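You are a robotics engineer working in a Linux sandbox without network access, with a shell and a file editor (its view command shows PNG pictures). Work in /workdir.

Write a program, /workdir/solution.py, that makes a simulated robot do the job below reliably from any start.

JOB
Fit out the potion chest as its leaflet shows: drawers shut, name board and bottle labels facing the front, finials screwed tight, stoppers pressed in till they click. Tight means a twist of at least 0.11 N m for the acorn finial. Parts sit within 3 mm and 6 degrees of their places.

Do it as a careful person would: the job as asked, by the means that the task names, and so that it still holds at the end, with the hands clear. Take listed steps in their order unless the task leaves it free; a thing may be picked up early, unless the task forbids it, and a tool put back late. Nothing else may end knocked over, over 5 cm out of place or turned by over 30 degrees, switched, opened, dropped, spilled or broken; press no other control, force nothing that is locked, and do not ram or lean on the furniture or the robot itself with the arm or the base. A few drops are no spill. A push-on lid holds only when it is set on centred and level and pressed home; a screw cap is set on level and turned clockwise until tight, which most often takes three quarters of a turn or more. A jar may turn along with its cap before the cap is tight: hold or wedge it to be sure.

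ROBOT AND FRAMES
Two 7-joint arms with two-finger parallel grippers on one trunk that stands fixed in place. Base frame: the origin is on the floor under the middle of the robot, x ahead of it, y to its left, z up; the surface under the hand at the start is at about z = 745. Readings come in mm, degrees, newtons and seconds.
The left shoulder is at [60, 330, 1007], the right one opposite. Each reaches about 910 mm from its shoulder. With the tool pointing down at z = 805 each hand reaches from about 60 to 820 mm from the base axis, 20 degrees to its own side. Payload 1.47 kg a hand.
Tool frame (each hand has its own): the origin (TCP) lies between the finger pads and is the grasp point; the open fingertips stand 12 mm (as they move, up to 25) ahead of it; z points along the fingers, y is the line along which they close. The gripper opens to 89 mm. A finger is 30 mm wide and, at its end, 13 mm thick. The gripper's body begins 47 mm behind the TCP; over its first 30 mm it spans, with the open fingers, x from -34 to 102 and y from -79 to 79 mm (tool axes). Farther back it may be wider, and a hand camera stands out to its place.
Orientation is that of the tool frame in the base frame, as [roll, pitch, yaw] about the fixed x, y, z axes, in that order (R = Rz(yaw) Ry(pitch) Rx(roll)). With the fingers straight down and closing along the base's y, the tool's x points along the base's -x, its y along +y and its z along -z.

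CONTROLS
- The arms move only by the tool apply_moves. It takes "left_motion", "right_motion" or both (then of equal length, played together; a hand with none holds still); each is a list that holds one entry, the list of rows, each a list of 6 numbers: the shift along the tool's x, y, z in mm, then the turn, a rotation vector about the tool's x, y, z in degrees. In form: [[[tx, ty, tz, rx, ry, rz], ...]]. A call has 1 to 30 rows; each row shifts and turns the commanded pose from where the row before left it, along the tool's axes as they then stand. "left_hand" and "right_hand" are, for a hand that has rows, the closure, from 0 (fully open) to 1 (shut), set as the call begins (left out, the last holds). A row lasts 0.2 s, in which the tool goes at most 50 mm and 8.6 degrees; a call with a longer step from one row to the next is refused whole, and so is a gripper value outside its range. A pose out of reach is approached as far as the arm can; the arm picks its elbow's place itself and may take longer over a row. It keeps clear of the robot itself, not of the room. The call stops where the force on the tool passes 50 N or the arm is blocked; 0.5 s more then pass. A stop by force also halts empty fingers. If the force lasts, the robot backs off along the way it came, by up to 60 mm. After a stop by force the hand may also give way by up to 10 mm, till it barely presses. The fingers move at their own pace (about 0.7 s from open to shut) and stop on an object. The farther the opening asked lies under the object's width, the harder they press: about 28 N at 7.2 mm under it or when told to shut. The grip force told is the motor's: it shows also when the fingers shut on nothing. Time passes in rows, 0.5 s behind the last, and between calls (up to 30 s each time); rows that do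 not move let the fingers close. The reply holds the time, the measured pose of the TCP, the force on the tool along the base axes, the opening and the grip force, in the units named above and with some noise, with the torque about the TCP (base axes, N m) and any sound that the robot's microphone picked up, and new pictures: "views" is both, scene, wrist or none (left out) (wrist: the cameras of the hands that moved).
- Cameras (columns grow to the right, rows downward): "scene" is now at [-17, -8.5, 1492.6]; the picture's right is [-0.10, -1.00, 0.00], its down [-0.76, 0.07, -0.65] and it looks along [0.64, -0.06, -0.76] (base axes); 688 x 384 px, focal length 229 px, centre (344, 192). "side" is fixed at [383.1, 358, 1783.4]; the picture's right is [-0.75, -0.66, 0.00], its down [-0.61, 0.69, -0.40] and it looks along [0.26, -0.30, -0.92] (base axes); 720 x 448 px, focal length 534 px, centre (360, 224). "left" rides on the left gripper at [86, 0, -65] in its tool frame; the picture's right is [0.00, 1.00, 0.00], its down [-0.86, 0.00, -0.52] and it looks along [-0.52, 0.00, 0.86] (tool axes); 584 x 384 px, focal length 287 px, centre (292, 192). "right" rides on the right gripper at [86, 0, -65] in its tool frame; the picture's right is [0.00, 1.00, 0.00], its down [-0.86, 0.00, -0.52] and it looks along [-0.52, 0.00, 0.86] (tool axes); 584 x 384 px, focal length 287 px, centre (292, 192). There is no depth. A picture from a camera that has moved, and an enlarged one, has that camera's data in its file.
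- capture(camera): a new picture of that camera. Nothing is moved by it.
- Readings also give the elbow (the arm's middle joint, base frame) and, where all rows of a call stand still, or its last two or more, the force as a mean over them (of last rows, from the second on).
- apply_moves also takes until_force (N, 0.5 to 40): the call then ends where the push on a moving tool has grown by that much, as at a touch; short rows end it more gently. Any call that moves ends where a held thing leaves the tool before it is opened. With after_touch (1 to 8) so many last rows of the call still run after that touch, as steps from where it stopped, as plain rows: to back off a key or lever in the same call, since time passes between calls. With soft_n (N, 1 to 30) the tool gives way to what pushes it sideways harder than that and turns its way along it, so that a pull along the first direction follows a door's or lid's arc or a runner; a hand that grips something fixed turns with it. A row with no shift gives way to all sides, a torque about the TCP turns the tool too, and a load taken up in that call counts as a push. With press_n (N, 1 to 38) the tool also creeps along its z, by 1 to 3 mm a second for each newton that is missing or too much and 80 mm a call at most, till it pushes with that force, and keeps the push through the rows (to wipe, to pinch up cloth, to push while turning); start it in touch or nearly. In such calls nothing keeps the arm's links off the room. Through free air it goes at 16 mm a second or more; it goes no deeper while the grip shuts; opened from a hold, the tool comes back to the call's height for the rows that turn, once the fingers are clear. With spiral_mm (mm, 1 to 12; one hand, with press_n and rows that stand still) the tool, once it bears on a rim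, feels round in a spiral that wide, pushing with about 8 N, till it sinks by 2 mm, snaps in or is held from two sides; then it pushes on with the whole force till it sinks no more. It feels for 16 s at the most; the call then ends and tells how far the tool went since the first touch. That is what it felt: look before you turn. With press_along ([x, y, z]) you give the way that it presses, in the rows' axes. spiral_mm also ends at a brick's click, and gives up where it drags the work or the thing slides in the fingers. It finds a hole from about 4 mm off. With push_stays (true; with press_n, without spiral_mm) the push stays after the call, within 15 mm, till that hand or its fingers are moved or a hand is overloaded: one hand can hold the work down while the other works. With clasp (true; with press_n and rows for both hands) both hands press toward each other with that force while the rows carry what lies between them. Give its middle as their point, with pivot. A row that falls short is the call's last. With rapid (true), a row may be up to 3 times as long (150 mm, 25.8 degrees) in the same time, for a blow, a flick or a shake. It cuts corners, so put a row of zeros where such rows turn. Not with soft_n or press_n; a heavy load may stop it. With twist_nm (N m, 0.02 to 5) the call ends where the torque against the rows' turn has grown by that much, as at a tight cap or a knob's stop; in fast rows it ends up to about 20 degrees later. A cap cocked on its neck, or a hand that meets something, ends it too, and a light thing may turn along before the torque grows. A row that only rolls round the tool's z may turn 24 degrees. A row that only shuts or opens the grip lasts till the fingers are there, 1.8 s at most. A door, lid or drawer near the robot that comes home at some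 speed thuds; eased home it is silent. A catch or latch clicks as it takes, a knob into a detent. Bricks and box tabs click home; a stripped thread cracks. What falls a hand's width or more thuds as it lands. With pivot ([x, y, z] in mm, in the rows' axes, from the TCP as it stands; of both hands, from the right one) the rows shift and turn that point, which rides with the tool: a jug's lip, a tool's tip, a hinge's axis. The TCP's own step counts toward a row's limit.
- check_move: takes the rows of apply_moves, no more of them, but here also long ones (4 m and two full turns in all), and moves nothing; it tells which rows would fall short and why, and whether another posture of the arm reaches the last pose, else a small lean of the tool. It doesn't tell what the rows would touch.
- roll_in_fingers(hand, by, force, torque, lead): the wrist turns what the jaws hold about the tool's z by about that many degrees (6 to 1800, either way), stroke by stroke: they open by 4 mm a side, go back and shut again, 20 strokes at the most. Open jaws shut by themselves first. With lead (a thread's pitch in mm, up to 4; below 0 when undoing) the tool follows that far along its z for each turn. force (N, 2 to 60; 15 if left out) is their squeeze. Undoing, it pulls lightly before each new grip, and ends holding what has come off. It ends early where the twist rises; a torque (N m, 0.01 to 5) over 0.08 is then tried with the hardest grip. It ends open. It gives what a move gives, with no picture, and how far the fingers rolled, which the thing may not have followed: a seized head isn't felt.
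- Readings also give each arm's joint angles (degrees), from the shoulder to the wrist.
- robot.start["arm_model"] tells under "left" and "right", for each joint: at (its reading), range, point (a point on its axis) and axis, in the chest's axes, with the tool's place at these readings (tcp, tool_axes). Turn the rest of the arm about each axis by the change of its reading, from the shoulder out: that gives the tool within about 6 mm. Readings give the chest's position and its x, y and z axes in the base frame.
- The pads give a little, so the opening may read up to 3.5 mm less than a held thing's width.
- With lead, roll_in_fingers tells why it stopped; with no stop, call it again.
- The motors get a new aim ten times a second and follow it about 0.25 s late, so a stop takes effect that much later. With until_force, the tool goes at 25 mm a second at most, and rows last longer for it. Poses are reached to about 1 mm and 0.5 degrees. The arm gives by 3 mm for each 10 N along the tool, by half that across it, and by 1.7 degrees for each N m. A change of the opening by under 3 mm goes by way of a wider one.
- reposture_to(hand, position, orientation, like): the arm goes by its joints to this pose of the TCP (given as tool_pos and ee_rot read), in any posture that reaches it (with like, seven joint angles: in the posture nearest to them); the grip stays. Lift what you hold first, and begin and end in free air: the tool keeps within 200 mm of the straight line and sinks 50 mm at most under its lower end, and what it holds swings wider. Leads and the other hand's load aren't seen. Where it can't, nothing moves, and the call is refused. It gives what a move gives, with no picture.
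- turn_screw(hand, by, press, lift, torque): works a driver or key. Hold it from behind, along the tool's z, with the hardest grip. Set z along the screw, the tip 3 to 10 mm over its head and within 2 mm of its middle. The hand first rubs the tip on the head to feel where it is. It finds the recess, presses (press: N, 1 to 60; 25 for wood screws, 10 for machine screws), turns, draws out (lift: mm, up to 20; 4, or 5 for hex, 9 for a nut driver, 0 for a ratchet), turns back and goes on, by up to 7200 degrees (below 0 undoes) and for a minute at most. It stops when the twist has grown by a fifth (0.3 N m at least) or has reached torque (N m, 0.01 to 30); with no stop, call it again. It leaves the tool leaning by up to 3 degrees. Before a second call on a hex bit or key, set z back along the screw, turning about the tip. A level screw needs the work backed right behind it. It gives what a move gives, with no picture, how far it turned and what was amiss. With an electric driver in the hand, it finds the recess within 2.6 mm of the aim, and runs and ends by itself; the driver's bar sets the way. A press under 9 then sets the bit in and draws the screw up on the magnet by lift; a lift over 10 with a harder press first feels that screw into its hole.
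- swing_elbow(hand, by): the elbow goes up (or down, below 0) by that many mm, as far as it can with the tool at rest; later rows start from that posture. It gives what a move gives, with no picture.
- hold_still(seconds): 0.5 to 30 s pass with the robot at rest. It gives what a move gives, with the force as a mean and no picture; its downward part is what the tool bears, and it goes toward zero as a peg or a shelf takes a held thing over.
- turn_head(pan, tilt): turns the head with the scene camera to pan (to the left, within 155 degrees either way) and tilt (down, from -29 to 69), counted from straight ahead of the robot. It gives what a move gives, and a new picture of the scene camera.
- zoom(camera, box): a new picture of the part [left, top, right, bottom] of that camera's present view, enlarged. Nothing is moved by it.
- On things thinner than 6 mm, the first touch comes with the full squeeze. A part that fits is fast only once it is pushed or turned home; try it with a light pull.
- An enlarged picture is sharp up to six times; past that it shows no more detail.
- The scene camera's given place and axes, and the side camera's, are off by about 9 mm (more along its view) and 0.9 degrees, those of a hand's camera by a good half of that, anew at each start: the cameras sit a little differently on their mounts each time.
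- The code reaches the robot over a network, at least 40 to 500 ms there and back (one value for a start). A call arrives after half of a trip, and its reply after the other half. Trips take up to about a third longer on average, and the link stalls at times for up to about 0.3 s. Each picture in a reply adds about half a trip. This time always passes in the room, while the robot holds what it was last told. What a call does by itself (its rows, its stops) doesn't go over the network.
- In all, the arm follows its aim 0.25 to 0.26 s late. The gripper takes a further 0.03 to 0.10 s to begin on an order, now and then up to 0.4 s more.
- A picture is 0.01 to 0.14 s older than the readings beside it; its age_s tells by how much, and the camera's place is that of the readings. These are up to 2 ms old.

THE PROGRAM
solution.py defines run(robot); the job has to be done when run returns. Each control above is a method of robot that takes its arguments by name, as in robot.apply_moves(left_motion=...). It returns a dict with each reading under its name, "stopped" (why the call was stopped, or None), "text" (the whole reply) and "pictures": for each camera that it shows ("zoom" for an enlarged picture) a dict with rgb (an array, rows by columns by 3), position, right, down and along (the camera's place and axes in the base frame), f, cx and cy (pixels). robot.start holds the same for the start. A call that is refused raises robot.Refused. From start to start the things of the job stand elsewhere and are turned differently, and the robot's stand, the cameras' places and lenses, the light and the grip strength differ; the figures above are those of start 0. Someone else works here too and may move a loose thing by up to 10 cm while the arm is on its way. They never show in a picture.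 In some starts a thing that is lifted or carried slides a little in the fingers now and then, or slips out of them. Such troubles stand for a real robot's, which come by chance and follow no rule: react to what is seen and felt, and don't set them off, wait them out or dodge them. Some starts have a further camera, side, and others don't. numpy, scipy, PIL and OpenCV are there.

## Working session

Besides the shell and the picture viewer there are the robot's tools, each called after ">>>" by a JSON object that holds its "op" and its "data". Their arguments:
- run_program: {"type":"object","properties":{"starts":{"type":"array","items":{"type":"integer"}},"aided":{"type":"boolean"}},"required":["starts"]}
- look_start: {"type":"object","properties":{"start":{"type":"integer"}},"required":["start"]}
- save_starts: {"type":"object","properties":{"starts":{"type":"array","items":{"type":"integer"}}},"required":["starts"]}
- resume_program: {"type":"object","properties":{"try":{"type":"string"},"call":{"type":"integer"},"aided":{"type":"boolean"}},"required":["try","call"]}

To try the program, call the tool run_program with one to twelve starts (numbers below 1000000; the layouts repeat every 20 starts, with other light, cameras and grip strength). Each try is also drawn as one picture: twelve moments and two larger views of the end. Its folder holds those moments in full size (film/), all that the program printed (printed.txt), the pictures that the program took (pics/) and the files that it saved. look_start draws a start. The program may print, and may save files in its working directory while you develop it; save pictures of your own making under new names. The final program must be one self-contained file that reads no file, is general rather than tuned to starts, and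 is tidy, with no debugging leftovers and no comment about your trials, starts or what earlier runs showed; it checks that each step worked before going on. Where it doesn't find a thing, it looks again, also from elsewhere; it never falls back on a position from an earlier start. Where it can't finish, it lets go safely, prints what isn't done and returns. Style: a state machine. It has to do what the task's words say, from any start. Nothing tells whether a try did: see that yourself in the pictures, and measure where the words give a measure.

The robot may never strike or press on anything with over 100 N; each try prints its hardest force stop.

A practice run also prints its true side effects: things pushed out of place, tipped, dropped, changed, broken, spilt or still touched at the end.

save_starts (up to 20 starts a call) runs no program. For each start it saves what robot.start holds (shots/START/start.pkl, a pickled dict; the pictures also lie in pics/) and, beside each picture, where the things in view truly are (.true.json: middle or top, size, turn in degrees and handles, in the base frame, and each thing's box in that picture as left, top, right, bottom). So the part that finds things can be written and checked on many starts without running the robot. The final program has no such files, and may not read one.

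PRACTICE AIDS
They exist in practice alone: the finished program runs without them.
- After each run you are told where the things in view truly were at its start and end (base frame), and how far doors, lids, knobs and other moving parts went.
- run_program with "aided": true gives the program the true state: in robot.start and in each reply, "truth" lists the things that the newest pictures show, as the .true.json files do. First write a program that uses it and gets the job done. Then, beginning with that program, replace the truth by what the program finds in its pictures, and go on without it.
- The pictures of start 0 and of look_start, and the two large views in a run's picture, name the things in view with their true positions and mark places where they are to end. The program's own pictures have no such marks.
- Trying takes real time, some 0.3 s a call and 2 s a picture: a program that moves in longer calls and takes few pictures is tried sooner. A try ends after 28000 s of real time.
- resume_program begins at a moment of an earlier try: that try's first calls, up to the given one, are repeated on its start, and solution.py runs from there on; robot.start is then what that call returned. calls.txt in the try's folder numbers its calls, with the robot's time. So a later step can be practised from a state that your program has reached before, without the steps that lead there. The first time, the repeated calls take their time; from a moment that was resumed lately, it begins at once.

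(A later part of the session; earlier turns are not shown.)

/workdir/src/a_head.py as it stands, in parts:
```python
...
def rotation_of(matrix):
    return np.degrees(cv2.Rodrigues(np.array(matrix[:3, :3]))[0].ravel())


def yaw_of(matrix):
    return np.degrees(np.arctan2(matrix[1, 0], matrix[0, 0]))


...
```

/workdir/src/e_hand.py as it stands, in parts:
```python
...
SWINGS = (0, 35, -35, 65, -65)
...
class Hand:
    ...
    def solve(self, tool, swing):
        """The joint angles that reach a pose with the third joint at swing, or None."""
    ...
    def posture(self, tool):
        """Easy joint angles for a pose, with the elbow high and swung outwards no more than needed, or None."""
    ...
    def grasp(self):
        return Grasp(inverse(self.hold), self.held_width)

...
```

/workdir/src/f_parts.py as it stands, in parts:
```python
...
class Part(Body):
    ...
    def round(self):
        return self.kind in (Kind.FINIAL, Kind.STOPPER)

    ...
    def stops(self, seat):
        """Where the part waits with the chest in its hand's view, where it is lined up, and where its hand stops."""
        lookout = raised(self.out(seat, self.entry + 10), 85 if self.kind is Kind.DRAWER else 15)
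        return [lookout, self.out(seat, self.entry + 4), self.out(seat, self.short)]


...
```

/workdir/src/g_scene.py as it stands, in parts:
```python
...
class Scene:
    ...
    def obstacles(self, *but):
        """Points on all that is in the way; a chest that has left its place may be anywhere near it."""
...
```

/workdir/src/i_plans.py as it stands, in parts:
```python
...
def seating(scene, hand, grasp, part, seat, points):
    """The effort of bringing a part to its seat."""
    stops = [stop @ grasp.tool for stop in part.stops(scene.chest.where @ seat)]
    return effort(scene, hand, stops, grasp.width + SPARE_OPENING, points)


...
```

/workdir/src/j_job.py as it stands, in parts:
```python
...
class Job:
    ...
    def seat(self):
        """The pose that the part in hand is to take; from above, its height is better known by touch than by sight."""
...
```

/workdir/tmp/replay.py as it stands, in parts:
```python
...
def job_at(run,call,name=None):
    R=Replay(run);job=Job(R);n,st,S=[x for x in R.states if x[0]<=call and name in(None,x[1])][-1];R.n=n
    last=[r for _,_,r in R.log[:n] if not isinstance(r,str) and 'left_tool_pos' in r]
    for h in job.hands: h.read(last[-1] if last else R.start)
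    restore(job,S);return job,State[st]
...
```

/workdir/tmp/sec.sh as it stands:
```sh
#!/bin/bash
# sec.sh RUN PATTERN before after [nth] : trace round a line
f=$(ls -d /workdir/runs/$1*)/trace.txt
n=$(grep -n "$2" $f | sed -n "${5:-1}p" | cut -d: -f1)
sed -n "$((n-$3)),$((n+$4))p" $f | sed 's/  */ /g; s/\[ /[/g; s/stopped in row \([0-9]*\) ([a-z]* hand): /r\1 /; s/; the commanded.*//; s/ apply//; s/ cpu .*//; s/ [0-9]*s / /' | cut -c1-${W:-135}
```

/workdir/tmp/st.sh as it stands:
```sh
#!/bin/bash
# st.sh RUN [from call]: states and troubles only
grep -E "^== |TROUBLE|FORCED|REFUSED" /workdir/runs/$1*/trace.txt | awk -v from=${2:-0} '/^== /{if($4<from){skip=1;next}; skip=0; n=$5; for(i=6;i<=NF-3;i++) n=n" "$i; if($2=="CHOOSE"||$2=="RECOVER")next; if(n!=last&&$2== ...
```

```bash
cd /workdir; cat src/h_paths.py src/i_plans.py
```

```text
# --------------------------------------------------------------------- paths

CLUTTER_HEIGHT = 70     # how high unknown things on the table are taken to be


def clearance(scene, tool, opening, points, load=None, hold=None):
    """The room that the gripper, and what it holds, has to the points and to the board."""
    pieces = [(tool, gripper_boxes(opening))] + ([(tool @ hold, bounds(load.shape))] if load else [])
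    return min(min(gap(frame, boxes, points), lowest(frame, boxes) - scene.ground(frame[:3, 3]))
               for frame, boxes in pieces)


def arm_room(scene, hand, joints, points):
    """The room that the wrist and the forearm have to the points, and to what else may lie on the table."""
    middles = hand.forearm(joints)
    near = points[points[:, 2] > middles[:, 2].min() - ARM_RADIUS - 40]
    return cdist(middles, near).min(initial=middles[:, 2].min() - scene.level - CLUTTER_HEIGHT) - ARM_RADIUS


def lifted(hand, tool, height):
    """The pose raised to a height, and drawn in to the shoulder or turned as far as the arm needs, with its posture."""
    tool = raised(tool, max(height - tool[2, 3], 0))
    inwards = unit((hand.shoulder - tool[:3, 3]) * (1, 1, 0))
    for distance, turn in product(range(0, 120, 15), (0, 8, -8, 16, -16)):
        drawn = nudged(tool, distance * inwards, turn * UP)
        joints = hand.posture(drawn)
        if joints is not None:
            return drawn, joints
    return None


def travel(scene, hand, goal):
    """Takes the hand to a pose in free air, by the lowest way on which it clears everything."""
    final = hand.posture(goal)
    if final is None:
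        raise Trouble(f"the {hand.side} hand cannot reach its place")
    points = scene.obstacles(hand.load)

    def room(joints):
        """The room that the arm has in a posture, and the tool's place seen from above."""
        tool = hand.chain(joints)[0]
        return min(clearance(scene, tool, hand.opening, points, hand.load, hand.hold),
                   arm_room(scene, hand, joints, points)), tool[:2, 3]

    def clear(first, last, margin):
        """Whether a leg keeps the margin, or above a tight end as much room as that end has."""
        count = int(np.abs((last - first) * (6, 6, 4, 4, 3, 3, 1)).max() / 8) + 2
        return all(there >= min(margin, *(least - 3 + 0.1 * length(place - end) for least, end in ends))
                   for there, place in map(room, np.linspace(first, last, count)[1:-1]))

    def stairs(tool, height):
        heights = np.linspace(tool[2, 3], height, max(int((height - tool[2, 3] + 95) / 100), 0) + 1)
        return [lifted(hand, tool, step) for step in heights[1:]]

    ends = [room(hand.joints), room(final)]
    for margin, height in product((15, 5), np.arange(min(hand.tool[2, 3], goal[2, 3]), scene.level + 420, 20)):
        stops = stairs(hand.tool, height) + stairs(goal, height)[::-1] + [(goal, final)]
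        if any(stop is None for stop in stops):
            continue
        postures = [hand.joints] + [joints for _, joints in stops]
        if all(clear(first, last, margin) for first, last in zip(postures, postures[1:])):
            for tool, joints in stops:
                if abs(joints[0] - hand.joints[0]) > 55:
                    halfway = (joints + hand.joints) / 2
                    hand.reposture(hand.chain(halfway)[0], halfway)
                hand.reposture(tool, joints)
            return
    raise Trouble(f"there is no clear way for the {hand.side} hand")


def swaying(sway):
    """Poses of the name board that sink past the posts' tops while each of its ends sways to a beat of its own."""
    beats = np.arange(1, 61)
    width = sway * np.interp(beats, (0, 35, 54, 60), (0.2, 1, 1, 0))
    along, left, right = 0.6 * width * np.sin(0.45 * beats), width * np.sin(0.7 * beats), width * np.sin(0.95 * beats)
    return [upright((x, (first + last) / 2, 1.5 - 0.15 * beat), np.degrees((last - first) / (2 * POST_X)))
            for beat, x, first, last in zip(beats, along, left, right)]


def parking(hand):
    """Where an idle hand waits, beside its own shoulder."""
    return pointing_down(hand.shoulder + (270, -160 * hand.sign, 90), 100 * hand.sign)


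def vantage(scene, hand, point, wrist, lean, distance):
    """A pose, clear of everything, from which the hand's camera looks at a point; wrist is its last joint's angle."""
    points = scene.obstacles(hand.load)
    turn = pointing_down((0, 0, 0), hand.bearing(point) - hand.sign * wrist, lean)
    for farther in range(0, 200, 25):
        tool = pose(point - apply(turn @ hand.camera, (0, 0, distance + farther))) @ turn
        if hand.posture(tool) is not None and clearance(scene, tool, hand.opening, points) > 35:
            return tool
    return None


# --------------------------------------------------------------------- plans

HOVER = 78.0
DRAG_COST = 2.0
SPARE_OPENING = 8.0
MOST_TRIES = 12


@dataclass
class Plan:
    """Which hand takes a thing and by which grasp, and where it brings it."""
    hand: Hand
    grasp: Grasp
    start: np.ndarray
    seat: np.ndarray = None         # in the chest's axes
    spot: np.ndarray = None         # instead of the seat, a pose on the board


def effort(scene, hand, stops, opening, points):
    """What it costs a hand to go straight from each tool pose to the next; infinite where it cannot."""
    wrists, room = [], np.inf
    for tool in stops[::-1]:
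        room = min(room, clearance(scene, tool, opening, points))
        joints = hand.posture(tool) if room >= 1 else None
        if joints is None:
            return np.inf
        wrists.append(joints[6])
        room = min(room, arm_room(scene, hand, joints, points))
    passed = [tool for first, last in zip(stops, stops[1:]) for tool in between(first, last, 15, 5)[:-1]]
    room = min([room] + [clearance(scene, tool, opening, points) for tool in passed])
    if room < 1 or np.ptp(wrists) > 60:
        return np.inf
    return max(12 - room, 0) / 8 + (np.abs(wrists).max() / 200) ** 4 + max(hand.stretch(stops[0]) - 560, 0) / 150


def taking(scene, hand, grasp, where, points):
    """The effort of taking a thing from a pose, or of setting it down there."""
    tool = where @ grasp.tool
    return effort(scene, hand, [raised(tool, HOVER), tool], grasp.width + SPARE_OPENING, points)


def seating(scene, hand, grasp, part, seat, points):
    """The effort of bringing a part to its seat."""
    stops = [stop @ grasp.tool for stop in part.stops(scene.chest.where @ seat)]
    return effort(scene, hand, stops, grasp.width + SPARE_OPENING, points)


def easiest(poses, cost):
    """The lowest cost among the poses, and its pose."""
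    return min(((cost(where), where) for where in poses), key=lambda entry: entry[0])


def ways_to_take(scene, hands, part, points):
    """Each way to take a thing, the easiest first: its cost, the hand, the grasp and the thing's pose."""
    starts = part.spins(part.where)
    if part.host and part.in_chest is not None:
        starts = [upright(part.where[:3, 3], yaw_of(scene.chest.where @ seat)) for seat in part.seats]
    for grasps in (part.rightings(), part.scoops()) if part.fallen else (part.grasps, part.spares):
        ways = [(rank / max(20, 2 * len(grasps)) + taking(scene, hand, grasp, start, points), hand, grasp, start)
                for hand, (rank, grasp), start in product(hands, enumerate(grasps), starts)]
        ways = sorted((way for way in ways if way[0] < np.inf), key=lambda way: way[0])
        if ways:
            break
    return ways


def free_spots(scene, near, room, *but):
    """Points on the board with this much room all round, the nearest first."""
    points = scene.obstacles(*but)[::3, :2]
    grid = apply(scene.board.where, [(u, v, 0) for u, v in product(range(-260, 261, 20), range(-120, 121, 20))])
    return [spot for spot in sorted(grid, key=lambda spot: length(spot[:2] - near[:2]))
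            if np.linalg.norm(points - spot[:2], axis=1).min() > room]


def plan_relay(scene, part, starters, finishers, rest, near):
    """A plan to put a part, as it rests at a pose, on a free spot near a point, where a finisher can take it."""
    points, middle = scene.obstacles(part), apply(rest, part.shape.middle)
    rest = pose(-np.r_[middle[:2], scene.ground(middle)]) @ rest
    radius = np.linalg.norm(apply(rest, part.shape.corners)[:, :2], axis=1).max()

    def can(hand, grasp, where):
        return hand.at_ease(raised(where @ grasp.tool, HOVER)) and taking(scene, hand, grasp, where, points) < 2.5

    places = chain(*(free_spots(scene, near, radius + room, part)[:120:2] for room in (30, 10)))
    for point, yaw in product(places, range(0, 360, 30)):
        spot = upright(point, yaw) @ rest
        if any(can(hand, grasp, spin) for hand, grasp in finishers for spin in part.spins(spot)):
            for _, hand, grasp, where in starters[:12]:
                if can(hand, grasp, spot):
                    return Plan(hand, grasp, where, spot=spot)
    return None


def plan_part(scene, hands, part):
    """The easiest way to bring a part to its seat, or else to a spot from which it can be brought there."""
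    points = scene.obstacles(part)
    holder = next((hand for hand in hands if hand.load is part), None)
    starters = [(0.0, holder, holder.grasp, part.where)] if holder else ways_to_take(scene, hands, part, points)

    @lru_cache(maxsize=None)
    def seat_by(hand, grasp):
        unusual = all(length(difference(grasp.tool, usual.tool)[1]) > 25 for usual in part.grasps)
        shaky = grasp.rough or part.kind is Kind.FINIAL and grasp in part.spares
        if shaky or unusual and part.kind is not Kind.STOPPER:
            return np.inf, None
        return easiest(part.seats, lambda seat: seating(scene, hand, grasp, part, seat, points))

    def stands(grasp):
        """Whether the gripper stays clear of the board as it stands the part up."""
        return not grasp.rough and lowest(grasp.tool, gripper_boxes(grasp.width)) > 1

    direct = [(first + second, Plan(hand, grasp, where, seat=seat)) for first, hand, grasp, where in starters
              for second, seat in [seat_by(hand, grasp)] if second < np.inf]
    if direct or not starters:
        return min(direct, key=lambda entry: entry[0], default=(0, None))[1]

    standers = [starter for starter in starters if stands(starter[2])]
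    finishers = [(hand, grasp) for grasp in part.grasps for hand in hands if seat_by(hand, grasp)[0] < np.inf][:4]
    standing = upright(scene.board.where[:3, 3])
    plan = standers and plan_relay(scene, part, standers, finishers, standing, scene.chest.middle)
    if plan or not part.fallen:
        return plan or None
    finishers = [(hand, grasp) for grasp in part.rightings() for hand in hands
                 if stands(grasp) or seat_by(hand, grasp)[0] < np.inf][:4]
    return plan_relay(scene, part, starters, finishers, scene.resting(part, part.where), part.middle)


def plan_aside(scene, hands, part):
    """A loose thing that can be moved out of a part's way, best one that frees it, and the plan for that."""
    near = [other for other in scene.things(part, scene.chest, *scene.fittings())
            if other.kind is not Kind.NAME_BOARD and length(other.middle - part.middle) < 130]
    away = part.middle + 220 * unit(scene.board.middle - part.middle)
    for other in sorted(near, key=lambda other: (not ways_to_take(scene, hands, part, scene.obstacles(part, other)),
                                                 length(other.middle - part.middle))):
        starters = ways_to_take(scene, hands, other, scene.obstacles(other))
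        plan = plan_relay(scene, other, starters, [starter[1:3] for starter in starters[:2]],
                          scene.resting(other, other.where), away)
        if plan:
            return other, plan
    return part, None


def plan_push(scene, hands, part):
    """The easiest way to push a drawer home by its knob, with the shut fingers."""
    seat, points = scene.chest.where @ part.seat, scene.obstacles(part)
    knob = (0, -DRAWER_HALF[1] - KNOB_LENGTH - 15, KNOB_HEIGHT)
    pushes = pinches(knob, 0, 7, [-90]) + pinches(knob, 0, 7, [90], [-15])
    start = part.out(seat, part.short + 12)
    ways = [(rank + effort(scene, hand, [stop @ push.tool for stop in (raised(start, HOVER), start, seat)], 0, points),
             Plan(hand, push, start, seat=part.seat))
            for rank, hand in enumerate(hands) for push in pushes]
    cost, plan = min(ways, key=lambda way: way[0])
    if cost == np.inf:
        raise Trouble(f"there is no room to shut the {part.name}")
    return plan


def handovers(part, hands, where, ways, can):
    """The cost of a part changing hands with the chest at a pose; infinite where no hand can get to its seat."""
    seats = [where @ seat for seat in part.seats[::3]]

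    def brings(hand, grasp):
        return any(all(can(hand, stop @ grasp.tool) for stop in part.stops(seat)) for seat in seats)

    if any(brings(hand, grasp) for hand, grasp in {(hand, grasp) for _, hand, grasp, _ in ways}):
        return 0.0
    if any(brings(hand, grasp) for grasp, hand in product(part.grasps, hands)):
        return 4.0 if part.kind in (Kind.NAME_BOARD, Kind.STOPPER) else 1.0
    return np.inf


def chest_cost(hands, where, takers, can):
    """The cost of fitting out the chest at a pose; once the drawers are in, it may be dragged again."""
    costs = {part: handovers(part, hands, where, ways, can) for part, ways in takers.items()}
    drawers = [cost for part, cost in costs.items() if part.kind is Kind.DRAWER]
    others = sum(cost for part, cost in costs.items() if part.kind is not Kind.DRAWER)
    return sum(drawers) + min(others, DRAG_COST) if drawers else others


def drawer_room(scene, where, points):
    """The room before the chest at a pose for the drawers that are still to be brought in."""
    drawers = [part for part in scene.parts if part.kind is Kind.DRAWER and part.in_chest is None]
    return min((gap(part.out(where @ part.seat, part.entry + 6), bounds(part.shape), points) for part in drawers),
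               default=np.inf)


def leaves_room(scene, where, takers, dearer):
    """Whether the chest, fitted out at a pose, makes the parts that lie about at most so much dearer to take."""
    fitted = [apply(part.seat, part.shape.corners) for part in scene.parts]
    points = apply(where, np.vstack([scene.chest.shape.cloud] + fitted))
    return all(any(taking(scene, hand, grasp, start, points) < cost + dearer for cost, hand, grasp, start in ways)
               for ways in takers.values() if ways)


def drag_path(scene, goal):
    return [scene.chest.where] + between(scene.chest.where, goal, 6, 3)


def plan_drag(scene, hands, goal, points):
    """The hand and grasp that drag the chest farthest towards a pose, or None where its way is not clear."""
    path, outline = drag_path(scene, goal)[::-1][::3][::-1], bounds(scene.chest.shape)
    least = min(8, gap(scene.chest.where, outline, points) - 1)
    if any(gap(where, outline, points) < least for where in path):
        return None
    fitted = np.vstack([points] + [apply(part.where, part.shape.cloud) for part in scene.fittings()])
    options = []
    for cost, hand, grasp, _ in ways_to_take(scene, hands, scene.chest, fitted):
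        reached, wrist = 0, None
        for where in path:
            joints = hand.posture(where @ grasp.tool)
            smooth = joints is not None and abs(joints[6] - (wrist or joints[6])) <= 40
            if not smooth or taking(scene, hand, grasp, where, points) > 3:
                break
            reached, wrist = reached + 1, joints[6]
        if reached > 0.3 * len(path):
            may_tip = abs(grasp.tool[0, 1]) > 0.5       # the pads do not face the chest's front and back
            plan = Plan(hand, grasp, scene.chest.where, spot=path[reached - 1])
            options.append((cost - reached + 100 * may_tip, plan))
    return min(options, key=lambda entry: entry[0])[1] if options else None


def plan_chest(scene, hands, must=False):
    """A plan to drag the chest to where it is easier to fit out, or None where it had better stay.

    A drag ends a few mm off its goal, so more is asked of a goal than of the place where the chest stands.
    """
    chest, riders = scene.chest, scene.fittings()
    if chest.tries >= MOST_TRIES:
        return None
    points = scene.obstacles(chest, *riders)
    loose = [part for part in scene.parts if part.seen and part not in riders]
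    takers = {part: ways_to_take(scene, hands, part, scene.obstacles(chest, *riders, *loose[:index + 1]))
              for index, part in enumerate(loose)}
    staying = np.inf
    if not must and drawer_room(scene, chest.where, points) > 3 and leaves_room(scene, chest.where, takers, 1.1):
        staying = chest_cost(hands, chest.where, takers, Hand.reaches)
    if staying <= DRAG_COST:
        return None
    options = []
    for u, v, yaw in product(range(-100, 221, 20), range(-50, 111, 15), (0, 15, -15, 30, -30)):
        where = scene.board.where @ upright((u, v, 0), yaw)
        shift, turn = difference(chest.where, where)
        if (length(shift) > 15 or length(turn) > 10) and min(gap(where, bounds(chest.shape), points),
                                                             drawer_room(scene, where, points)) > 12:
            toil = DRAG_COST + length(shift) / 300 + length(turn) / 200 + abs(yaw) / 100
            options.append((toil + chest_cost(hands, where, takers, Hand.at_ease), where))
    options = sorted((option for option in options if option[0] < staying), key=lambda option: option[0])
    plans = (plan_drag(scene, hands, where, points) for dearer in (0.05, 1.1) for _, where in options
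             if leaves_room(scene, where, takers, dearer))
    return next((plan for plan in plans if plan), None)


def make_room(scene, hands, part):
    """For a part that cannot be fitted as things stand: what to move, the chest or a neighbour, and its plan."""
    free_of_chest = ways_to_take(scene, hands, part, scene.obstacles(part, scene.chest, *scene.fittings()))
    drag = free_of_chest and plan_chest(scene, hands, must=True)
    return (scene.chest, drag) if drag else plan_aside(scene, hands, part)


def plan_rest(scene, hand):
    """A plan to put what a hand holds on a free spot nearby, the same way up as it was taken."""
    part, way = hand.load, (hand, hand.grasp)
    plan = plan_relay(scene, part, [(0.0, *way, part.where)], [way], scene.resting(part, hand.origin), part.middle)
    if not plan:
        raise Trouble(f"there is no room to set the {part.name} down")
    return plan
```

```bash
cd /workdir; cat src/e_hand.py; cd tmp; ./st.sh 039_start151 200; W=170 ./sec.sh 039_start151 "cannot reach" 14 14 1
```

```text
# ---------------------------------------------------------------------- arms

FULL_OPENING = 88.9
TOUCH = 3.0
FULL_STRETCH, WRIST_LIMIT, LEAN_BACK_LIMIT = 638, 166, -60
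WRIST_BACK, WRIST_OFFSET, ARM_RADIUS = 247, 76, 60
SWINGS = (0, 35, -35, 65, -65)


class Trouble(Exception):
    """A step did not go as planned."""


def pointing_down(place, yaw, lean=0.0):
    """A tool pose with the camera towards yaw; a lean tips the gripper's body towards the camera's side."""
    return upright(place, yaw) @ pose(turn=(0, lean, 0)) @ pose(turn=(180, 0, 0))


class Hand:
    """One arm with its gripper and camera, and the part that it holds."""

    def __init__(self, robot, side):
        self.robot, self.side, self.sign = robot, side, 1 if side == "right" else -1
        self.eye, self.sounds = Eye(), ""
        self.load, self.origin, self.hold, self.held_width = None, None, None, 0.0
        self.askew = False      # whether the load has turned in the fingers, so that its pose is not known
        self.read(robot.start)
        self.camera = inverse(self.tool) @ camera_of(robot.start["pictures"][side])
        self.view(robot.start)

        model = robot.start["arm_model"][side]
        trunk = framed(robot.start["chest position"], robot.start["chest axes"])
        self.rest, self.rest_joints = trunk @ framed(model["tcp"], model["tool_axes"]), np.array(model["at"])
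        self.limits = np.array(model["range"]).T
        self.points, self.axes = apply(trunk, model["point"]), unit(model["axis"] @ trunk[:3, :3].T)
        self.shoulder = self.points[0]
        self.twists = np.zeros((7, 4, 4))
        self.twists[:, :3, :3] = np.cross(np.eye(3), self.axes[:, None])
        self.twists[:, :3, 3] = np.cross(self.points, self.axes)

    def chain(self, joints):
        """The tool's pose at these joint angles, and a point on and the direction of each joint's axis."""
        angles = np.radians(joints - self.rest_joints)[:, None, None]
        links = np.eye(4) + np.sin(angles) * self.twists + (1 - np.cos(angles)) * self.twists @ self.twists
        for index in range(1, 7):
            links[index] = links[index - 1] @ links[index]
        points, axes = (np.einsum("nij,nj->ni", links[:, :3, :3], rows) for rows in (self.points, self.axes))
        return links[6] @ self.rest, points + links[:, :3, 3], axes

    def forearm(self, joints):
        """Points along the middle of the wrist and of the forearm."""
        tool, points, _ = self.chain(joints)
        flange, wrist, elbow = apply(tool, (0, 0, -WRIST_BACK)), points[5], points[3]
        return np.vstack([np.linspace(flange, wrist, 3), np.linspace(wrist, elbow, 9)])

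    def bearing(self, point):
        return np.degrees(np.arctan2(point[1] - self.shoulder[1], point[0] - self.shoulder[0]))

    def solve(self, tool, swing):
        """The joint angles that reach a pose with the third joint at swing, or None."""
        joints = np.array([self.sign * self.bearing(tool[:3, 3]) - swing / 2, 15, swing, 100, 0, 65, 0])
        joints[6] = self.sign * rotation_of(inverse(self.chain(joints)[0]) @ tool)[2]
        free = [0, 1, 3, 4, 5, 6]
        for _ in range(18):
            now, points, axes = self.chain(joints)
            error = np.concatenate(difference(now, tool))
            if np.abs(error).max() < 0.2:
                joints[6] = wrap(joints[6])
                return joints
            slopes = np.c_[np.radians(np.cross(axes, now[:3, 3] - points)), axes][free]
            step = np.linalg.solve(slopes @ slopes.T + 0.002 * np.eye(6), slopes @ error)
            joints[free] += step * min(1, 20 / np.abs(step).max())
        return None

    def stretch(self, tool):
        """About how far from the shoulder the wrist is when the tool has this pose."""
        flange = apply(tool, (0, 0, -WRIST_BACK)) - self.shoulder
        along = flange @ tool[:3, 2]
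        return np.hypot(along, length(flange - along * tool[:3, 2]) - WRIST_OFFSET)

    def at_ease(self, tool):
        """Whether a pose is in reach with some to spare, and without swinging the elbow out."""
        wrist = wrap(self.bearing(tool[:3, 3]) - yaw_of(tool))
        return abs(wrist) < WRIST_LIMIT - 4 and 260 < self.stretch(tool) < FULL_STRETCH - 14

    def reaches(self, tool):
        return self.at_ease(tool) or self.stretch(tool) < FULL_STRETCH - 4 and self.posture(tool) is not None

    def posture(self, tool):
        """Easy joint angles for a pose, with the elbow high and swung outwards no more than needed, or None."""
        if self.stretch(tool) > FULL_STRETCH:
            return None
        for swing in SWINGS:
            joints = self.solve(tool, swing)
            if joints is None or abs(joints[6]) > WRIST_LIMIT or joints[1] < LEAN_BACK_LIMIT or swing * joints[1] < 0:
                continue
            within = ((joints > self.limits[0] + 5) & (joints < self.limits[1] - 5)).all()
            if within and self.chain(joints)[1][3, 2] > self.shoulder[2] + 40:
                return joints
        return None

    def read(self, reply, aim=None):
        """Takes over a reply's readings; aim is the pose that the tool was sent to."""
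        side = self.side
        self.reply, self.stopped = reply, reply.get("stopped") or ""
        turn = Rotation.from_euler("xyz", reply[f"{side}_ee_rot"], degrees=True)
        self.tool = pose(reply[f"{side}_tool_pos"], turn.as_rotvec(degrees=True))
        self.joints, self.opening = np.array(reply[f"{side}_joint angles"]), reply[f"{side}_grip_width"]
        self.force = length(reply[f"{side}_wrist_force"])
        self.sounds += "".join(line for line in reply["text"].splitlines() if "heard" in line)
        self.aim = self.tool if aim is None or self.stopped else aim
        if self.load:
            self.load.where = self.tool @ self.hold
            if self.opening < 0.6 * self.held_width or "held" in self.stopped:
                self.load.seen = False
                name, self.load = self.load.name, None
                raise Trouble(f"the {name} slipped out of the fingers")

    def view(self, reply):
        fingers = Body(finger_shape(round(self.opening)), self.tool)
        return View(reply["pictures"][self.side], self.tool @ self.camera, self.eye, [fingers])

    def look(self):
        """A picture that is taken at rest, together with the readings."""
        self.follow([self.aim], views="wrist")
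        return self.view(self.reply)

    def reposture(self, tool, joints):
        """Takes the arm to a pose by its joints; where the robot declines that, along the same way in guarded steps."""
        angles = Rotation.from_matrix(tool[:3, :3]).as_euler("xyz", degrees=True)
        try:
            self.read(self.robot.reposture_to(hand=self.side, position=tool[:3, 3].tolist(),
                                              orientation=angles.tolist(), like=joints.tolist()), tool)
        except self.robot.Refused:
            stops = [self.aim] + [self.chain(step)[0] for step in np.linspace(self.joints, joints, 12)[1:-1]] + [tool]
            self.follow([step for leg in zip(stops, stops[1:]) for step in between(*leg, 15, 5)], until_force=10)
        if length(self.tool[:3, 3] - tool[:3, 3]) > 8:
            raise Trouble(f"the {self.side} arm was stopped on its way")

    def follow(self, poses, opening=None, wait=0, **options):
        """Moves the tool through the poses; gives False where it was stopped short."""
        steps = [inverse(first) @ last for first, last in zip([self.aim] + poses, poses)]
        rows = [[*change[:3, 3].tolist(), *rotation_of(change).tolist()] for change in steps] + [[0] * 6] * wait
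        if opening is not None:
            options[f"{self.side}_hand"] = float(np.clip(1 - opening / FULL_OPENING, 0, 1))
        for first in range(0, len(rows), 30):
            self.read(self.robot.apply_moves(**{f"{self.side}_motion": [rows[first:first + 30]]}, **options),
                      poses[-1])
            if self.stopped:
                return False
        return True

    def move(self, goal, step=15.0, **options):
        return self.follow(between(self.aim, goal, step, 4), **options)

    def shift(self, offset, **options):
        return self.move(nudged(self.aim, offset), **options)

    def settle(self, goal, tolerance, way=UP):
        """Brings the tool to the goal, across a way, more exactly than one move does, unless it touches something."""
        shift, turn = difference(self.tool, goal)
        for attempt in range(12):
            across = shift - 0.8 * (shift @ way) * way
            if length(across) < tolerance + 0.04 * attempt and length(turn) < 0.6 + 0.06 * attempt:
                return
            if self.force > 2 * TOUCH:
                break
            share = 1.0 if length(shift) > 2 else 0.6
            self.move(nudged(self.aim, share * shift, share * turn), step=5)
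            shift, turn = difference(self.tool, goal)
        if length(shift) > 3:
            raise Trouble(f"the {self.side} hand does not get to its place")

    def open(self, opening):
        self.load = None
        self.move(self.aim, opening=opening, wait=3)

    def shut(self):
        self.move(self.aim, opening=0, wait=4)

    def take(self, body):
        """Notes that the fingers hold a body: where it was taken, its pose in the tool's axes and its width."""
        self.load, self.origin, self.hold = body, body.where, inverse(self.tool) @ body.where
        self.held_width, self.askew = self.opening, False

    def regard(self, where):
        """Notes where the part in hand is seen to be."""
        self.load.where, self.hold = where, inverse(self.tool) @ where

    @property
    def grasp(self):
        return Grasp(inverse(self.hold), self.held_width)

    def roll(self, angle, **options):
        """Rolls the part between the fingers, and leaves them open; gives how far they rolled."""
        self.load = None
        self.read(self.robot.roll_in_fingers(hand=self.side, by=angle, **options))
        return self.reply["fingers rolled"]


def head_view(robot, point, half_width):
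    """An enlarged view, by the head's camera, of what lies round a point."""
    x, y, z = point - robot.start["pictures"]["scene"]["position"]
    pan, tilt = np.degrees([np.arctan2(y, x), np.arctan2(-z, np.hypot(x, y))]).tolist()
    picture = robot.turn_head(pan=pan, tilt=tilt)["pictures"]["scene"]
    whole = View(picture, camera_of(picture), Eye(), [])
    middle, half = whole.project(point), half_width * whole.scale(point) * whole.size / whole.size[0]
    picture = robot.zoom(camera="scene", box=np.r_[middle - half, middle + half].round().tolist())["pictures"]["zoom"]
    return View(picture, camera_of(picture), Eye(), [])
GRA LIF ALI INS SCR CHE 
[right finial] APP225r GRA LIF ALI INS SCR CHE 
[purple bottle] APP255r GRA LIF ALI INS CHE 
[teal bottle] APP279l GRA LIF ALI <TROUBLE the right hand cannot reach its place> SET APP305r GRA LIF ALI <TROUBLE the right hand cannot reach its place> SET APP321r GRA LIF ALI <TROUBLE the right hand cannot reach its place> SET APP340r GRA LIF ALI <TROUBLE the right hand cannot reach its place> SET APP360r GRA LIF ALI INS CHE 
[orange bottle] APP391r APP396r GRA LIF ALI INS CHE 
[red bottle] APP429r GRA LIF ALI INS CHE 
[purple bottle's stopper] APP453r GRA LIF ALI INS PRE CHE 
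[teal bottle's stopper] APP484r GRA LIF ALI INS PRE CHE 
[orange bottle's stopper] APP509r GRA LIF ALI INS PRE CHE 
[red bottle's stopper] APP533r GRA LIF ALI INS PRE CHE INS FIN 
290 capture right [('teal potion ', [473.0, 13.0, 789.0], -120.0, 0)] 
 fit teal bottle 1.50 [-0.01 -0.03 -0. ] [0. -0. 12.28] @ [473.16 12.98 789.11] -117.3
291 r [472.6 13.1 834.5] F [-0.3 -0.4 0.2] w 43.7 J7 -107.0 
292 r [473. 13. 835.7] F [-0.1 0.5 0.2] w 43.7 J7 -109.2 
293 r [473.1 12.7 835.1] F [0.2 -0.5 0.3] w 43.7 J7 -111.0 
294 r [473.4 12.7 835.2] F [0.9 -1.2 0.2] w 43.7 J7 -111.5 
295 r [473.3 12.7 835.1] F [0.5 -0.2 0.8] w 19.3 J7 -111.5 
== LIFT call 295 teal bottle right
296 r [473.4 12.9 913.8] F [-0.1 -0.5 0.1] w 19.3 J7 -111.8 12 
297 capture right [('teal potion ', [473.0, 13.0, 867.0], -120.0, 0)] 
 fit teal bottle 1.44 [0.19 0.33 -0. ] [0.28 0.06 -2.91] @ [473.46 12.86 867.31] -120.3
 fit teal bottle 1.44 [0.14 0.33 0.05] [0.49 0.13 -1.8 ] @ [473.49 12.9 867.35] -119.2
 hold [-0.33 -0.19 0. ] [-0.06 -0.28 2.91] true-est [0.47 -0.09 0.31] 0 0
== ALIGN call 297 teal bottle right
 TROUBLE the right hand cannot reach its place
== RECOVER call 297 teal bottle right
== CHOOSE call 297 teal bottle right
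== SET_DOWN call 297 teal bottle right
298 repos r [473.4 13.4 952.7] F [-0.3 -0.7 -0.4] w 19.3 J7 -111.9 
299 repos r [414.1 -237.6 953.1] F [-0.6 0.2 -0.5] w 19.3 J7 101.5 
300 repos r [414.1 -237.3 912.6] F [0.1 -0.5 -0.2] w 19.3 J7 102.0 
301 capture right [('teal potion ', [414.0, -238.0, 867.0], 1.0, 0)] 
 fit teal bottle 1.27 [0.04 0.05 -0. ] [0.13 0. 0.6 ] @ [414.43 -237.33 867.11] 0.4
 fit teal bottle 1.29 [0.05 0.06 0.02] [0.26 -0.01 0.55] @ [414.44 -237.33 867.13] 0.3
 hold [-0.05 -0.04 0. ] [0.01 -0.13 -0.6 ] true-est [0.65 0.46 0.11] 0 0
302 r [413.5 -237.7 839.4] F [0.6 0.3 -0.1] w 19.3 J7 102.6 3.0 
303 r [414.5 -237.9 835. ] F [0. -0.2 1. ] w 19.3 J7 102.5 3.0 ['r7 TOUCH
304 r [414.6 -237.5 835.1] F [0.4 -1.2 -0.3] w 29.3 J7 103.0 
305 r [413.5 -237.3 913.3] F [0.7 0.2 0.1] w 29.3 J7 102.6 
```

```bash
cd /workdir/tmp; cat > t40.py <<'E'
from replay import *
for call in (297,315,331,351,371):
    job,st=job_at('039_start151',call,'ALIGN')
    h,p=job.hand,job.part
    print(call,job.robot.n,st,h.side,p.name,p.tries,'grasp',rotation_of(job.plan.grasp.tool).round(0), p.grasps.index(job.plan.grasp) if job.plan.grasp in p.grasps else None, yaw_of(job.plan.grasp.tool), yaw_of(h.grasp.tool))
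    for name,g in (('plan',job.plan.grasp),('held',h.grasp)):
      for stop in p.stops(job.seat()):
        t=stop@g.tool
        print('   ',name,[None if (j:=h.solve(t,s)) is None else (round(j[1]),round(j[6])) for s in SWINGS], h.posture(t) is not None)
print(h.limits)
pts=job.scene.obstacles(p)
for g in p.grasps: print(round(yaw_of(g.tool)), round(g.lean), [seating(job.scene,hh,g,p,p.seat,pts) for hh in job.hands])
E
python t40.py
```

```text
297 297 State.ALIGN right teal bottle 1 grasp [ 127. -127.   -0.] None -90.0 -87.19066907812439
    plan [(0, -166), (0, -166), (0, -166), (1, -165), (1, -166)] True
    plan [(2, -166), (2, -165), (2, -167), (4, -162), (4, -169)] True
    plan [(3, -166), (4, -164), (4, -168), (7, -160), (7, -172)] True
    held [(0, -169), (1, -168), (1, -169), (1, -168), (1, -170)] False
    held [(2, -169), (2, -167), (2, -170), (5, -165), (5, -172)] True
    held [(3, -169), (4, -166), (4, -171), (8, -162), (8, -175)] True
315 315 State.ALIGN right teal bottle 3 grasp [ 127. -127.   -0.] None -90.0 -83.54078139320951
    plan [(0, -166), (0, -166), (0, -166), (1, -165), (1, -166)] True
    plan [(2, -166), (2, -165), (2, -167), (4, -162), (4, -169)] True
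    plan [(3, -166), (4, -164), (4, -168), (7, -160), (7, -172)] True
    held [(0, -172), (0, -172), (0, -173), (1, -172), (1, -173)] False
    held [(2, -172), (2, -171), (2, -174), (4, -169), (4, -176)] False
    held [(3, -172), (4, -170), (4, -175), (7, -166), (7, -179)] False
331 315 State.ALIGN right teal bottle 3 grasp [ 127. -127.   -0.] None -90.0 -83.54078139320951
    plan [(0, -166), (0, -166), (0, -166), (1, -165), (1, -166)] True
    plan [(2, -166), (2, -165), (2, -167), (4, -162), (4, -169)] True
    plan [(3, -166), (4, -164), (4, -168), (7, -160), (7, -172)] True
    held [(0, -172), (0, -172), (0, -173), (1, -172), (1, -173)] False
    held [(2, -172), (2, -171), (2, -174), (4, -169), (4, -176)] False
    held [(3, -172), (4, -170), (4, -175), (7, -166), (7, -179)] False
351 334 State.ALIGN right teal bottle 5 grasp [ 127. -127.   -0.] None -90.0 -88.03287361324314
    plan [(0, -166), (0, -166), (0, -166), (1, -165), (1, -166)] True
    plan [(2, -166), (2, -165), (2, -167), (4, -162), (4, -169)] True
    plan [(3, -166), (4, -164), (4, -168), (7, -160), (7, -172)] True
    held [(0, -168), (0, -168), (0, -168), (1, -167), (1, -169)] False
    held [(2, -168), (2, -167), (2, -169), (4, -164), (4, -172)] True
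    held [(3, -168), (4, -166), (4, -170), (7, -162), (7, -174)] True
371 354 State.ALIGN right teal bottle 7 grasp [ 127. -127.   -0.] None -90.0 -82.97895866928064
    plan [(0, -166), (0, -166), (0, -166), (1, -165), (1, -166)] True
    plan [(2, -166), (2, -165), (2, -167), (4, -162), (4, -169)] True
    plan [(3, -166), (4, -164), (4, -168), (7, -160), (7, -172)] True
    held [(1, -173), (1, -173), (1, -173), (1, -172), (1, -174)] False
    held [(2, -173), (2, -172), (2, -174), (5, -169), (5, -177)] False
    held [(3, -173), (4, -171), (4, -175), (8, -166), (8, -180)] False
[[-175. -116. -175.   -3. -175.  -95. -175.]
 [ 175.  118.  175.  181.  175.  178.  175.]]
-90 0 [inf, np.float64(0.473136084361643)]
-80 0 [inf, inf]
-100 0 [inf, np.float64(0.4407014517636769)]
-70 0 [inf, inf]
-110 0 [inf, np.float64(1.484930105550826)]
-90 12 [np.float64(0.5811161501070521), np.float64(0.5131215594600729)]
-80 12 [np.float64(0.5081548125575512), np.float64(0.44134273645132327)]
-100 12 [np.float64(0.7623714039685523), np.float64(0.569179427709584)]
-70 12 [np.float64(0.827068372866316), inf]
-110 12 [np.float64(0.8960459545442039), np.float64(0.5813947375350486)]
```

```bash
cd /workdir/tmp; ./st.sh 039_start167 | head -8; W=150 ./sec.sh 039_start167 "cream drawer sticks" 34 22 1
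```

```text
SUR CAL CAL 
[chest] APP56l GRA DRA 
[pink drawer] APP70r GRA LIF SET APP88l GRA LIF ALI INS SHU CHE 
[cream drawer] APP128r GRA LIF ALI INS <TROUBLE the cream drawer sticks on its way in> ALI INS <TROUBLE the cream drawer sticks on its way in> SET APP219l GRA LIF ALI INS SHU CHE 
[blue drawer] APP256r GRA LIF ALI INS SHU CHE 
[name board] APP287r GRA LIF ALI SLO CHE 
[left finial] APP325r GRA LIF ALI INS SCR CHE 
[right finial] APP353r GRA LIF ALI INS SCR CHE 
139 l [400.1 -62. 790.4] F [0.1 -0.5 0.1] w 79.7 J7 -131.5 3.0 
140 capture left [('cream chest ', [376.0, -67.0, 773.0], 104.0, 0)] 
 fit cream drawer 1.21 [0.16 -0.22 0.01] [0. 0. 0.1] @ [376.37 -66.63 773.06] 103.9
141 l [400.2 -60.9 790.2] F [0.2 0.3 -0.1] w 79.7 J7 -131.4 
142 l [400.3 -61.1 789.5] F [-0.2 -0.3 -0.3] w 56.1 J7 -131.4 
== LIFT call 142 cream drawer left
143 l [399.6 -59.2 867.3] F [0.2 -0.8 -0.5] w 56.1 J7 -128.9 12 
144 capture left [('cream chest ', [379.0, -64.0, 826.0], 104.0, 0)] 
 fit cream drawer 0.36 [0.5 -2.54 -0.69] [0.06 -0.01 0.06] @ [378.12 -63.74 849.97] 103.9
 fit cream drawer 0.80 [0.63 -4.1 -16.08] [-5.32 -0.06 0.39] @ [379.6 -63.23 834.58] 104.2
 hold [-8.18 0.57 14.45] [0.06 -5.32 -0.41] true-est [-1.51 -0.63 8.48] 0 5
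== ALIGN call 144 cream drawer left
145 repos l [414.4 -218.3 905.1] F [-0.1 0. 0. ] w 56.1 J7 55.7 
146 capture left [('cream chest ', [438.0, -226.0, 866.0], -108.0, 5)] 
 fit chest 1.22 [-0.74 0.44 0.57] [-0.2 -0.01 0.06] @ [538.66 -258.38 855.12] -107.5
 fit chest 1.03 [-0.66 0.79 0.62] [0.18 -0.06 -0.43] @ [538.98 -258.56 855.16] -108.0
 fit cream drawer 0.82 [0.01 -0.71 -0.26] [-0.13 -0.03 0.07] @ [435.77 -226.29 874.36] -107.6
 fit cream drawer 0.84 [-1.3 -0.64 -5.84] [-0.33 0.11 -0.34] @ [436.26 -225.08 868.79] -108.0
 hold [-0.75 0.02 -0. ] [-0. -0.13 -0.07] true-est [-1.07 -1. 8.53] 5 0
147 l [415.4 -218.4 905.9] F [0.1 0.3 -1. ] w 56.1 J7 55.5 
148 l [420.9 -221.4 822.1] F [1.3 0.1 -0.6] w 56.1 J7 59.0 3.0 
149 capture left [('cream chest ', [445.0, -229.0, 783.0], -108.0, 5)] 
 fit cream drawer 0.83 [-0.01 -0.09 -0.03] [-0.03 -0.02 0.07] @ [442.31 -229.16 791.35] -107.5
 fit cream drawer 0.83 [-1.17 -0.01 -5.2 ] [-0.39 0.1 -0.1 ] @ [442.73 -228.08 786.18] -107.7
 hold [-0.09 -0.01 0. ] [0. -0.03 -0.08] true-est [-0.59 -1.01 8.69] 5 0
== INSERT call 149 cream drawer left
150 l [421.9 -220.8 822.3] F [-1. -0.1 0.7] w 56.1 J7 58.9 
151 l [422.1 -220.5 822.4] F [-2.1 0.1 1.1] w 56.1 J7 58.9 
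152 l [422.1 -220.7 821.8] F [-2.4 0.7 0.8] w 56.1 J7 58.9 
153 l [434.8 -224.8 822. ] F [-0.9 -0.4 0.7] w 56.1 J7 57.1 4.0 ['r11 TOUCH
154 l [435.1 -224.6 822.3] F [-0.1 -1.9 0.4] w 56.1 J7 57.0 4.0 ['r3 TOUCH
155 l [435. -224.5 822. ] F [1.2 -0.8 -0.1] w 56.1 J7 56.8 4.0 ['r4 TOUCH
156 l [435. -224.9 821.8] F [-1.2 0.3 1.4] w 56.1 J7 57.1 4.0 ['r2 TOUCH
157 l [435.1 -224.8 821.8] F [-0.8 -0.8 0.3] w 56.1 J7 57.0 4.0 ['r4 TOUCH
 TROUBLE the cream drawer sticks on its way in
== RECOVER call 157 cream drawer left
158 l [417.6 -218.8 822.3] F [-0.7 -0.4 -0.5] w 56.1 J7 59.1 10 
159 l [417.3 -217. 881.9] F [-0.8 0.5 0.6] w 56.1 J7 56.2 12 
== CHOOSE call 159 cream drawer left
== ALIGN call 159 cream drawer left
160 repos l [415.6 -217.8 906.4] F [0.3 0.1 -0.3] w 56.1 J7 55.1 
161 capture left [('cream chest ', [440.0, -226.0, 869.0], -108.0, 7)] 
 fit chest 1.09 [-0.42 -0.53 0.51] [-0.26 -0.02 -0.35] @ [537.95 -257.74 855.06] -107.8
 fit chest 1.11 [-0.44 -0.61 0.56] [-0.12 -0.03 -0.37] @ [537.88 -257.69 855.1 ] -107.8
 fit cream drawer 0.81 [-0.38 -0.23 -0.09] [-0.15 0.02 -0.06] @ [436.58 -225.48 875.64] -107.6
 fit cream drawer 0.82 [-1.18 -0.22 -4.06] [-0.12 0.06 -0.29] @ [436.81 -224.72 871.66] -107.8
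 hold [-0.25 -0.38 0. ] [-0. -0.15 0.06] true-est [0.9 -0.57 7.41] 7 1
162 l [415.6 -218. 906.5] F [-0.4 0.1 -1.4] w 56.1 J7 55.7 
163 l [419.1 -219.9 821.3] F [0.1 -1.1 -0.4] w 56.1 J7 59.7 3.0 
164 capture left [('cream chest ', [444.0, -227.0, 784.0], -108.0, 8)] 
 fit cream drawer 0.81 [-0.13 -0.06 -0.02] [-0.09 0.03 -0.07] @ [440.24 -226.87 790.61] -107.6
 fit cream drawer 0.93 [-0.89 0. -4.1 ] [-0.06 0.15 -0.38] @ [440.53 -226.14 786.54] -107.9
 hold [-1.46 -0.9 3.83] [0.01 -0.07 0.4 ] true-est [2.43 -0.25 3.64] 8 0
== INSERT call 164 cream drawer left
165 l [422.8 -221.2 826.3] F [-0.2 0.3 -0.8] w 56.1 J7 59.1 
166 l [422. -219.9 825.7] F [-0.7 0.4 -0.7] w 56.1 J7 59.1 
167 l [422.1 -220. 825.7] F [-1. -0.8 -0.4] w 56.1 J7 59.1 
```

```bash
cd /workdir/tmp; W=150 ./sec.sh 039_start167 "cream drawer sticks" 14 32 2; echo; W=150 ./sec.sh 039_start159 "blue drawer sticks" 22 4 1
```

```text
196 l [420.4 -221.7 825. ] F [0.2 1. -0.9] w 56.1 J7 59.5 
197 l [421. -222.2 824.3] F [-0.2 2.7 0. ] w 56.1 J7 59.4 
198 l [421.4 -222.4 825. ] F [-1.7 3.3 -0.2] w 56.1 J7 59.4 
199 l [421.4 -222.6 825.7] F [-2.3 3. 0. ] w 56.1 J7 59.6 
200 l [421.9 -222.4 826. ] F [0.3 3.6 0.4] w 56.1 J7 59.1 
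201 l [421.8 -222.4 825.8] F [0.2 4.6 0.1] w 56.1 J7 59.4 
202 l [421.6 -222.5 825.7] F [-0.1 2.9 -0.2] w 56.1 J7 59.4 
203 l [421.4 -223.3 824.5] F [0.3 3.3 0.6] w 56.1 J7 60.0 
204 l [421.4 -223.9 825.3] F [0.4 3.2 -0.2] w 56.1 J7 58.9 
205 l [445.9 -232.3 827.2] F [-0.3 0.7 0.4] w 56.1 J7 56.1 4.0 ['r21 TOUCH
206 l [446.2 -232.7 827.1] F [0.2 1.3 -0.2] w 56.1 J7 56.2 4.0 ['r2 TOUCH
207 l [448.3 -232.8 827.2] F [1.4 0.7 -0.4] w 56.1 J7 55.7 4.0 ['r4 TOUCH
208 l [448.3 -232.6 827.3] F [1. 0.3 -0.8] w 56.1 J7 55.5 4.0 ['r3 TOUCH
209 l [450.5 -233.8 827.8] F [0.8 0.2 0. ] w 56.1 J7 55.2 4.0 ['r4 TOUCH
 TROUBLE the cream drawer sticks on its way in
== RECOVER call 209 cream drawer left
210 l [415. -221.6 827.3] F [-0.6 -0.9 -0.3] w 56.1 J7 59.3 10 
211 l [413.3 -221.2 885.7] F [0.1 0.5 -0.2] w 56.1 J7 56.9 12 
== CHOOSE call 211 cream drawer left
== SET_DOWN call 211 cream drawer left
212 repos l [413.4 -220.6 905.5] F [-0.2 0.2 -0.1] w 56.1 J7 55.9 
213 repos l [432.5 -194. 905.2] F [0.8 0.6 -1. ] w 56.1 J7 -68.9 
214 repos l [434. -193. 886.3] F [-0.2 -0.2 -0.2] w 56.1 J7 -69.9 
215 capture left [('cream chest ', [427.0, -217.0, 846.0], 164.0, 3)] 
 fit cream drawer 0.68 [-0.98 0.56 0.21] [0.05 0.07 -0.25] @ [428.56 -215.92 851.05] 163.7
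 fit cream drawer 1.10 [0.14 1.97 -4.76] [4.02 -0.13 0.24] @ [427.12 -216.96 846.07] 164.2
 hold [0.14 0.12 5.15] [-0.04 4.02 -0.25] true-est [0.04 0.1 0.1 ] 3 4
216 l [432.6 -193.6 819.4] F [0.4 -0.6 -0.2] w 56.1 J7 -69.5 3.0 
217 l [432.3 -195.2 814.1] F [0.8 -0.5 0.8] w 56.1 J7 -69.6 3.0 ['r8 TOUCH
218 l [432.4 -195.2 814.1] F [0. -1.1 -0.1] w 66.3 J7 -69.6 
219 l [432.1 -193.4 893.2] F [0.2 -0.1 0.2] w 66.3 J7 -66.1 
== CHOOSE call 219 cream drawer left
== APPROACH call 219 cream drawer left
220 repos l [541.3 213.1 1035. ] F [0. 0.4 1.1] w 66.3 J7 -98.3 
221 repos l [329.9 489.8 1096.9] F [-0.4 -0.8 0.7] w 66.3 J7 -130.5 
222 r [329.8 -490. 1097.2] F [-1.3 -0.6 -0.1] w 88.6 J7 -130.1 
223 repos r [475.6 -243.8 898.1] F [0.9 0.5 0.2] w 88.6 J7 -147.5 
224 capture right 
 fit chest 1.53 [2.58 2.63 0.83] [0.34 -0.06 0.94] @ [539.37 -260.94 855.38] -106.9
 fit chest 1.53 [2.58 2.63 0.83] [0.34 -0.06 0.94] @ [539.36 -260.95 855.38] -106.9
225 r [475.6 -244.2 898.2] F [0.3 -0.6 0.8] w 64.3 J7 -147.5 
226 repos r [432.4 -194.1 867.9] F [-0.4 0. 0.7] w 64.3 J7 -53.9 
227 capture right 
 fit cream drawer 1.70 [-0.23 -0.24 0. ] [0. -0. -0.16] @ [426.44 -215.75 773.05] 163.6
== GRASP call 227 cream drawer right
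228 r [432.5 -194. 868. ] F [0.4 0. -0.6] w 64.3 J7 -54.0 
229 r [432.8 -193.4 790.2] F [0.2 0. 0.3] w 64.3 J7 -53.2 3.0 

 fit blue drawer 1.31 [-0. -0.22 -0.03] [-0.04 0. -0.03] @ [401.8 -286.28 874.66] -89.5
 fit blue drawer 1.45 [-0.05 -0.19 0.55] [-0.09 0.06 0.01] @ [401.83 -286.24 875.25] -89.5
 hold [-0.22 -0. -0.03] [-0. -0.04 0.03] true-est [0.28 -0.28 -0.27] 0 0
145 r [378.7 -286.3 892. ] F [0. -0.3 -0.4] w 56.1 J7 10.6 
146 r [384.2 -286.4 805.3] F [0.7 0.1 -0.8] w 56.1 J7 13.2 3.0 
147 capture right [('blue chest d', [409.0, -287.0, 787.0], -89.0, 4)] 
 fit blue drawer 1.19 [0.44 1.05 0.27] [0.32 0.09 -0.3 ] @ [409.62 -287.02 789.82] -89.9
 fit blue drawer 1.20 [-0.13 -0.29 -1.8 ] [-3.94 -0.05 0.01] @ [408.27 -286.46 787.75] -89.6
 hold [1.09 0.45 0.01] [0.01 0.32 0.32] true-est [-1.31 -0.03 2.57] 4 0
== INSERT call 147 blue drawer right
148 r [384.4 -286.8 805.7] F [-0.5 0.8 -0.3] w 56.1 J7 13.1 
149 r [384.6 -286.7 806.9] F [-0.3 -0.5 -0.7] w 56.1 J7 12.8 
150 r [389.7 -287. 806.6] F [0.7 0.1 -1.3] w 56.1 J7 12.8 4.0 ['r6 TOUCH
151 r [385.4 -285.8 806.6] F [-0.4 0.1 -0.2] w 56.1 J7 13.3 
152 r [384.5 -287.2 806.6] F [0. -0.5 -0.4] w 56.1 J7 12.8 
153 r [385.3 -287.2 805.9] F [0.3 -0.5 0.2] w 56.1 J7 12.7 
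154 r [385.2 -287.3 806.9] F [-0.1 0.4 -0.7] w 56.1 J7 12.7 
155 r [389.9 -287.3 807. ] F [-0.5 -0.7 -1. ] w 56.1 J7 13.0 4.0 ['r7 TOUCH
156 r [390.6 -287.2 806.8] F [-0.1 0.3 -0.7] w 56.1 J7 13.3 4.0 ['r3 TOUCH
157 r [391.5 -287.7 806.3] F [-0.9 -0.3 0.3] w 56.1 J7 12.7 4.0 ['r3 TOUCH
158 r [391.3 -287.6 806.8] F [-1.4 -0.4 0.1] w 56.1 J7 13.2 4.0 ['r3 TOUCH
159 r [391.3 -287.5 806.4] F [-1.5 -0.1 -0.2] w 56.1 J7 13.2 4.0 ['r3 TOUCH
 TROUBLE the blue drawer sticks on its way in
== RECOVER call 159 blue drawer right
160 r [379. -288. 806.5] F [0. -0.2 0.5] w 56.1 J7 13.4 10 
161 r [379. -288.6 867.6] F [1.3 -0.1 -0.4] w 56.1 J7 10.7 12 
== CHOOSE call 161 blue drawer right
```

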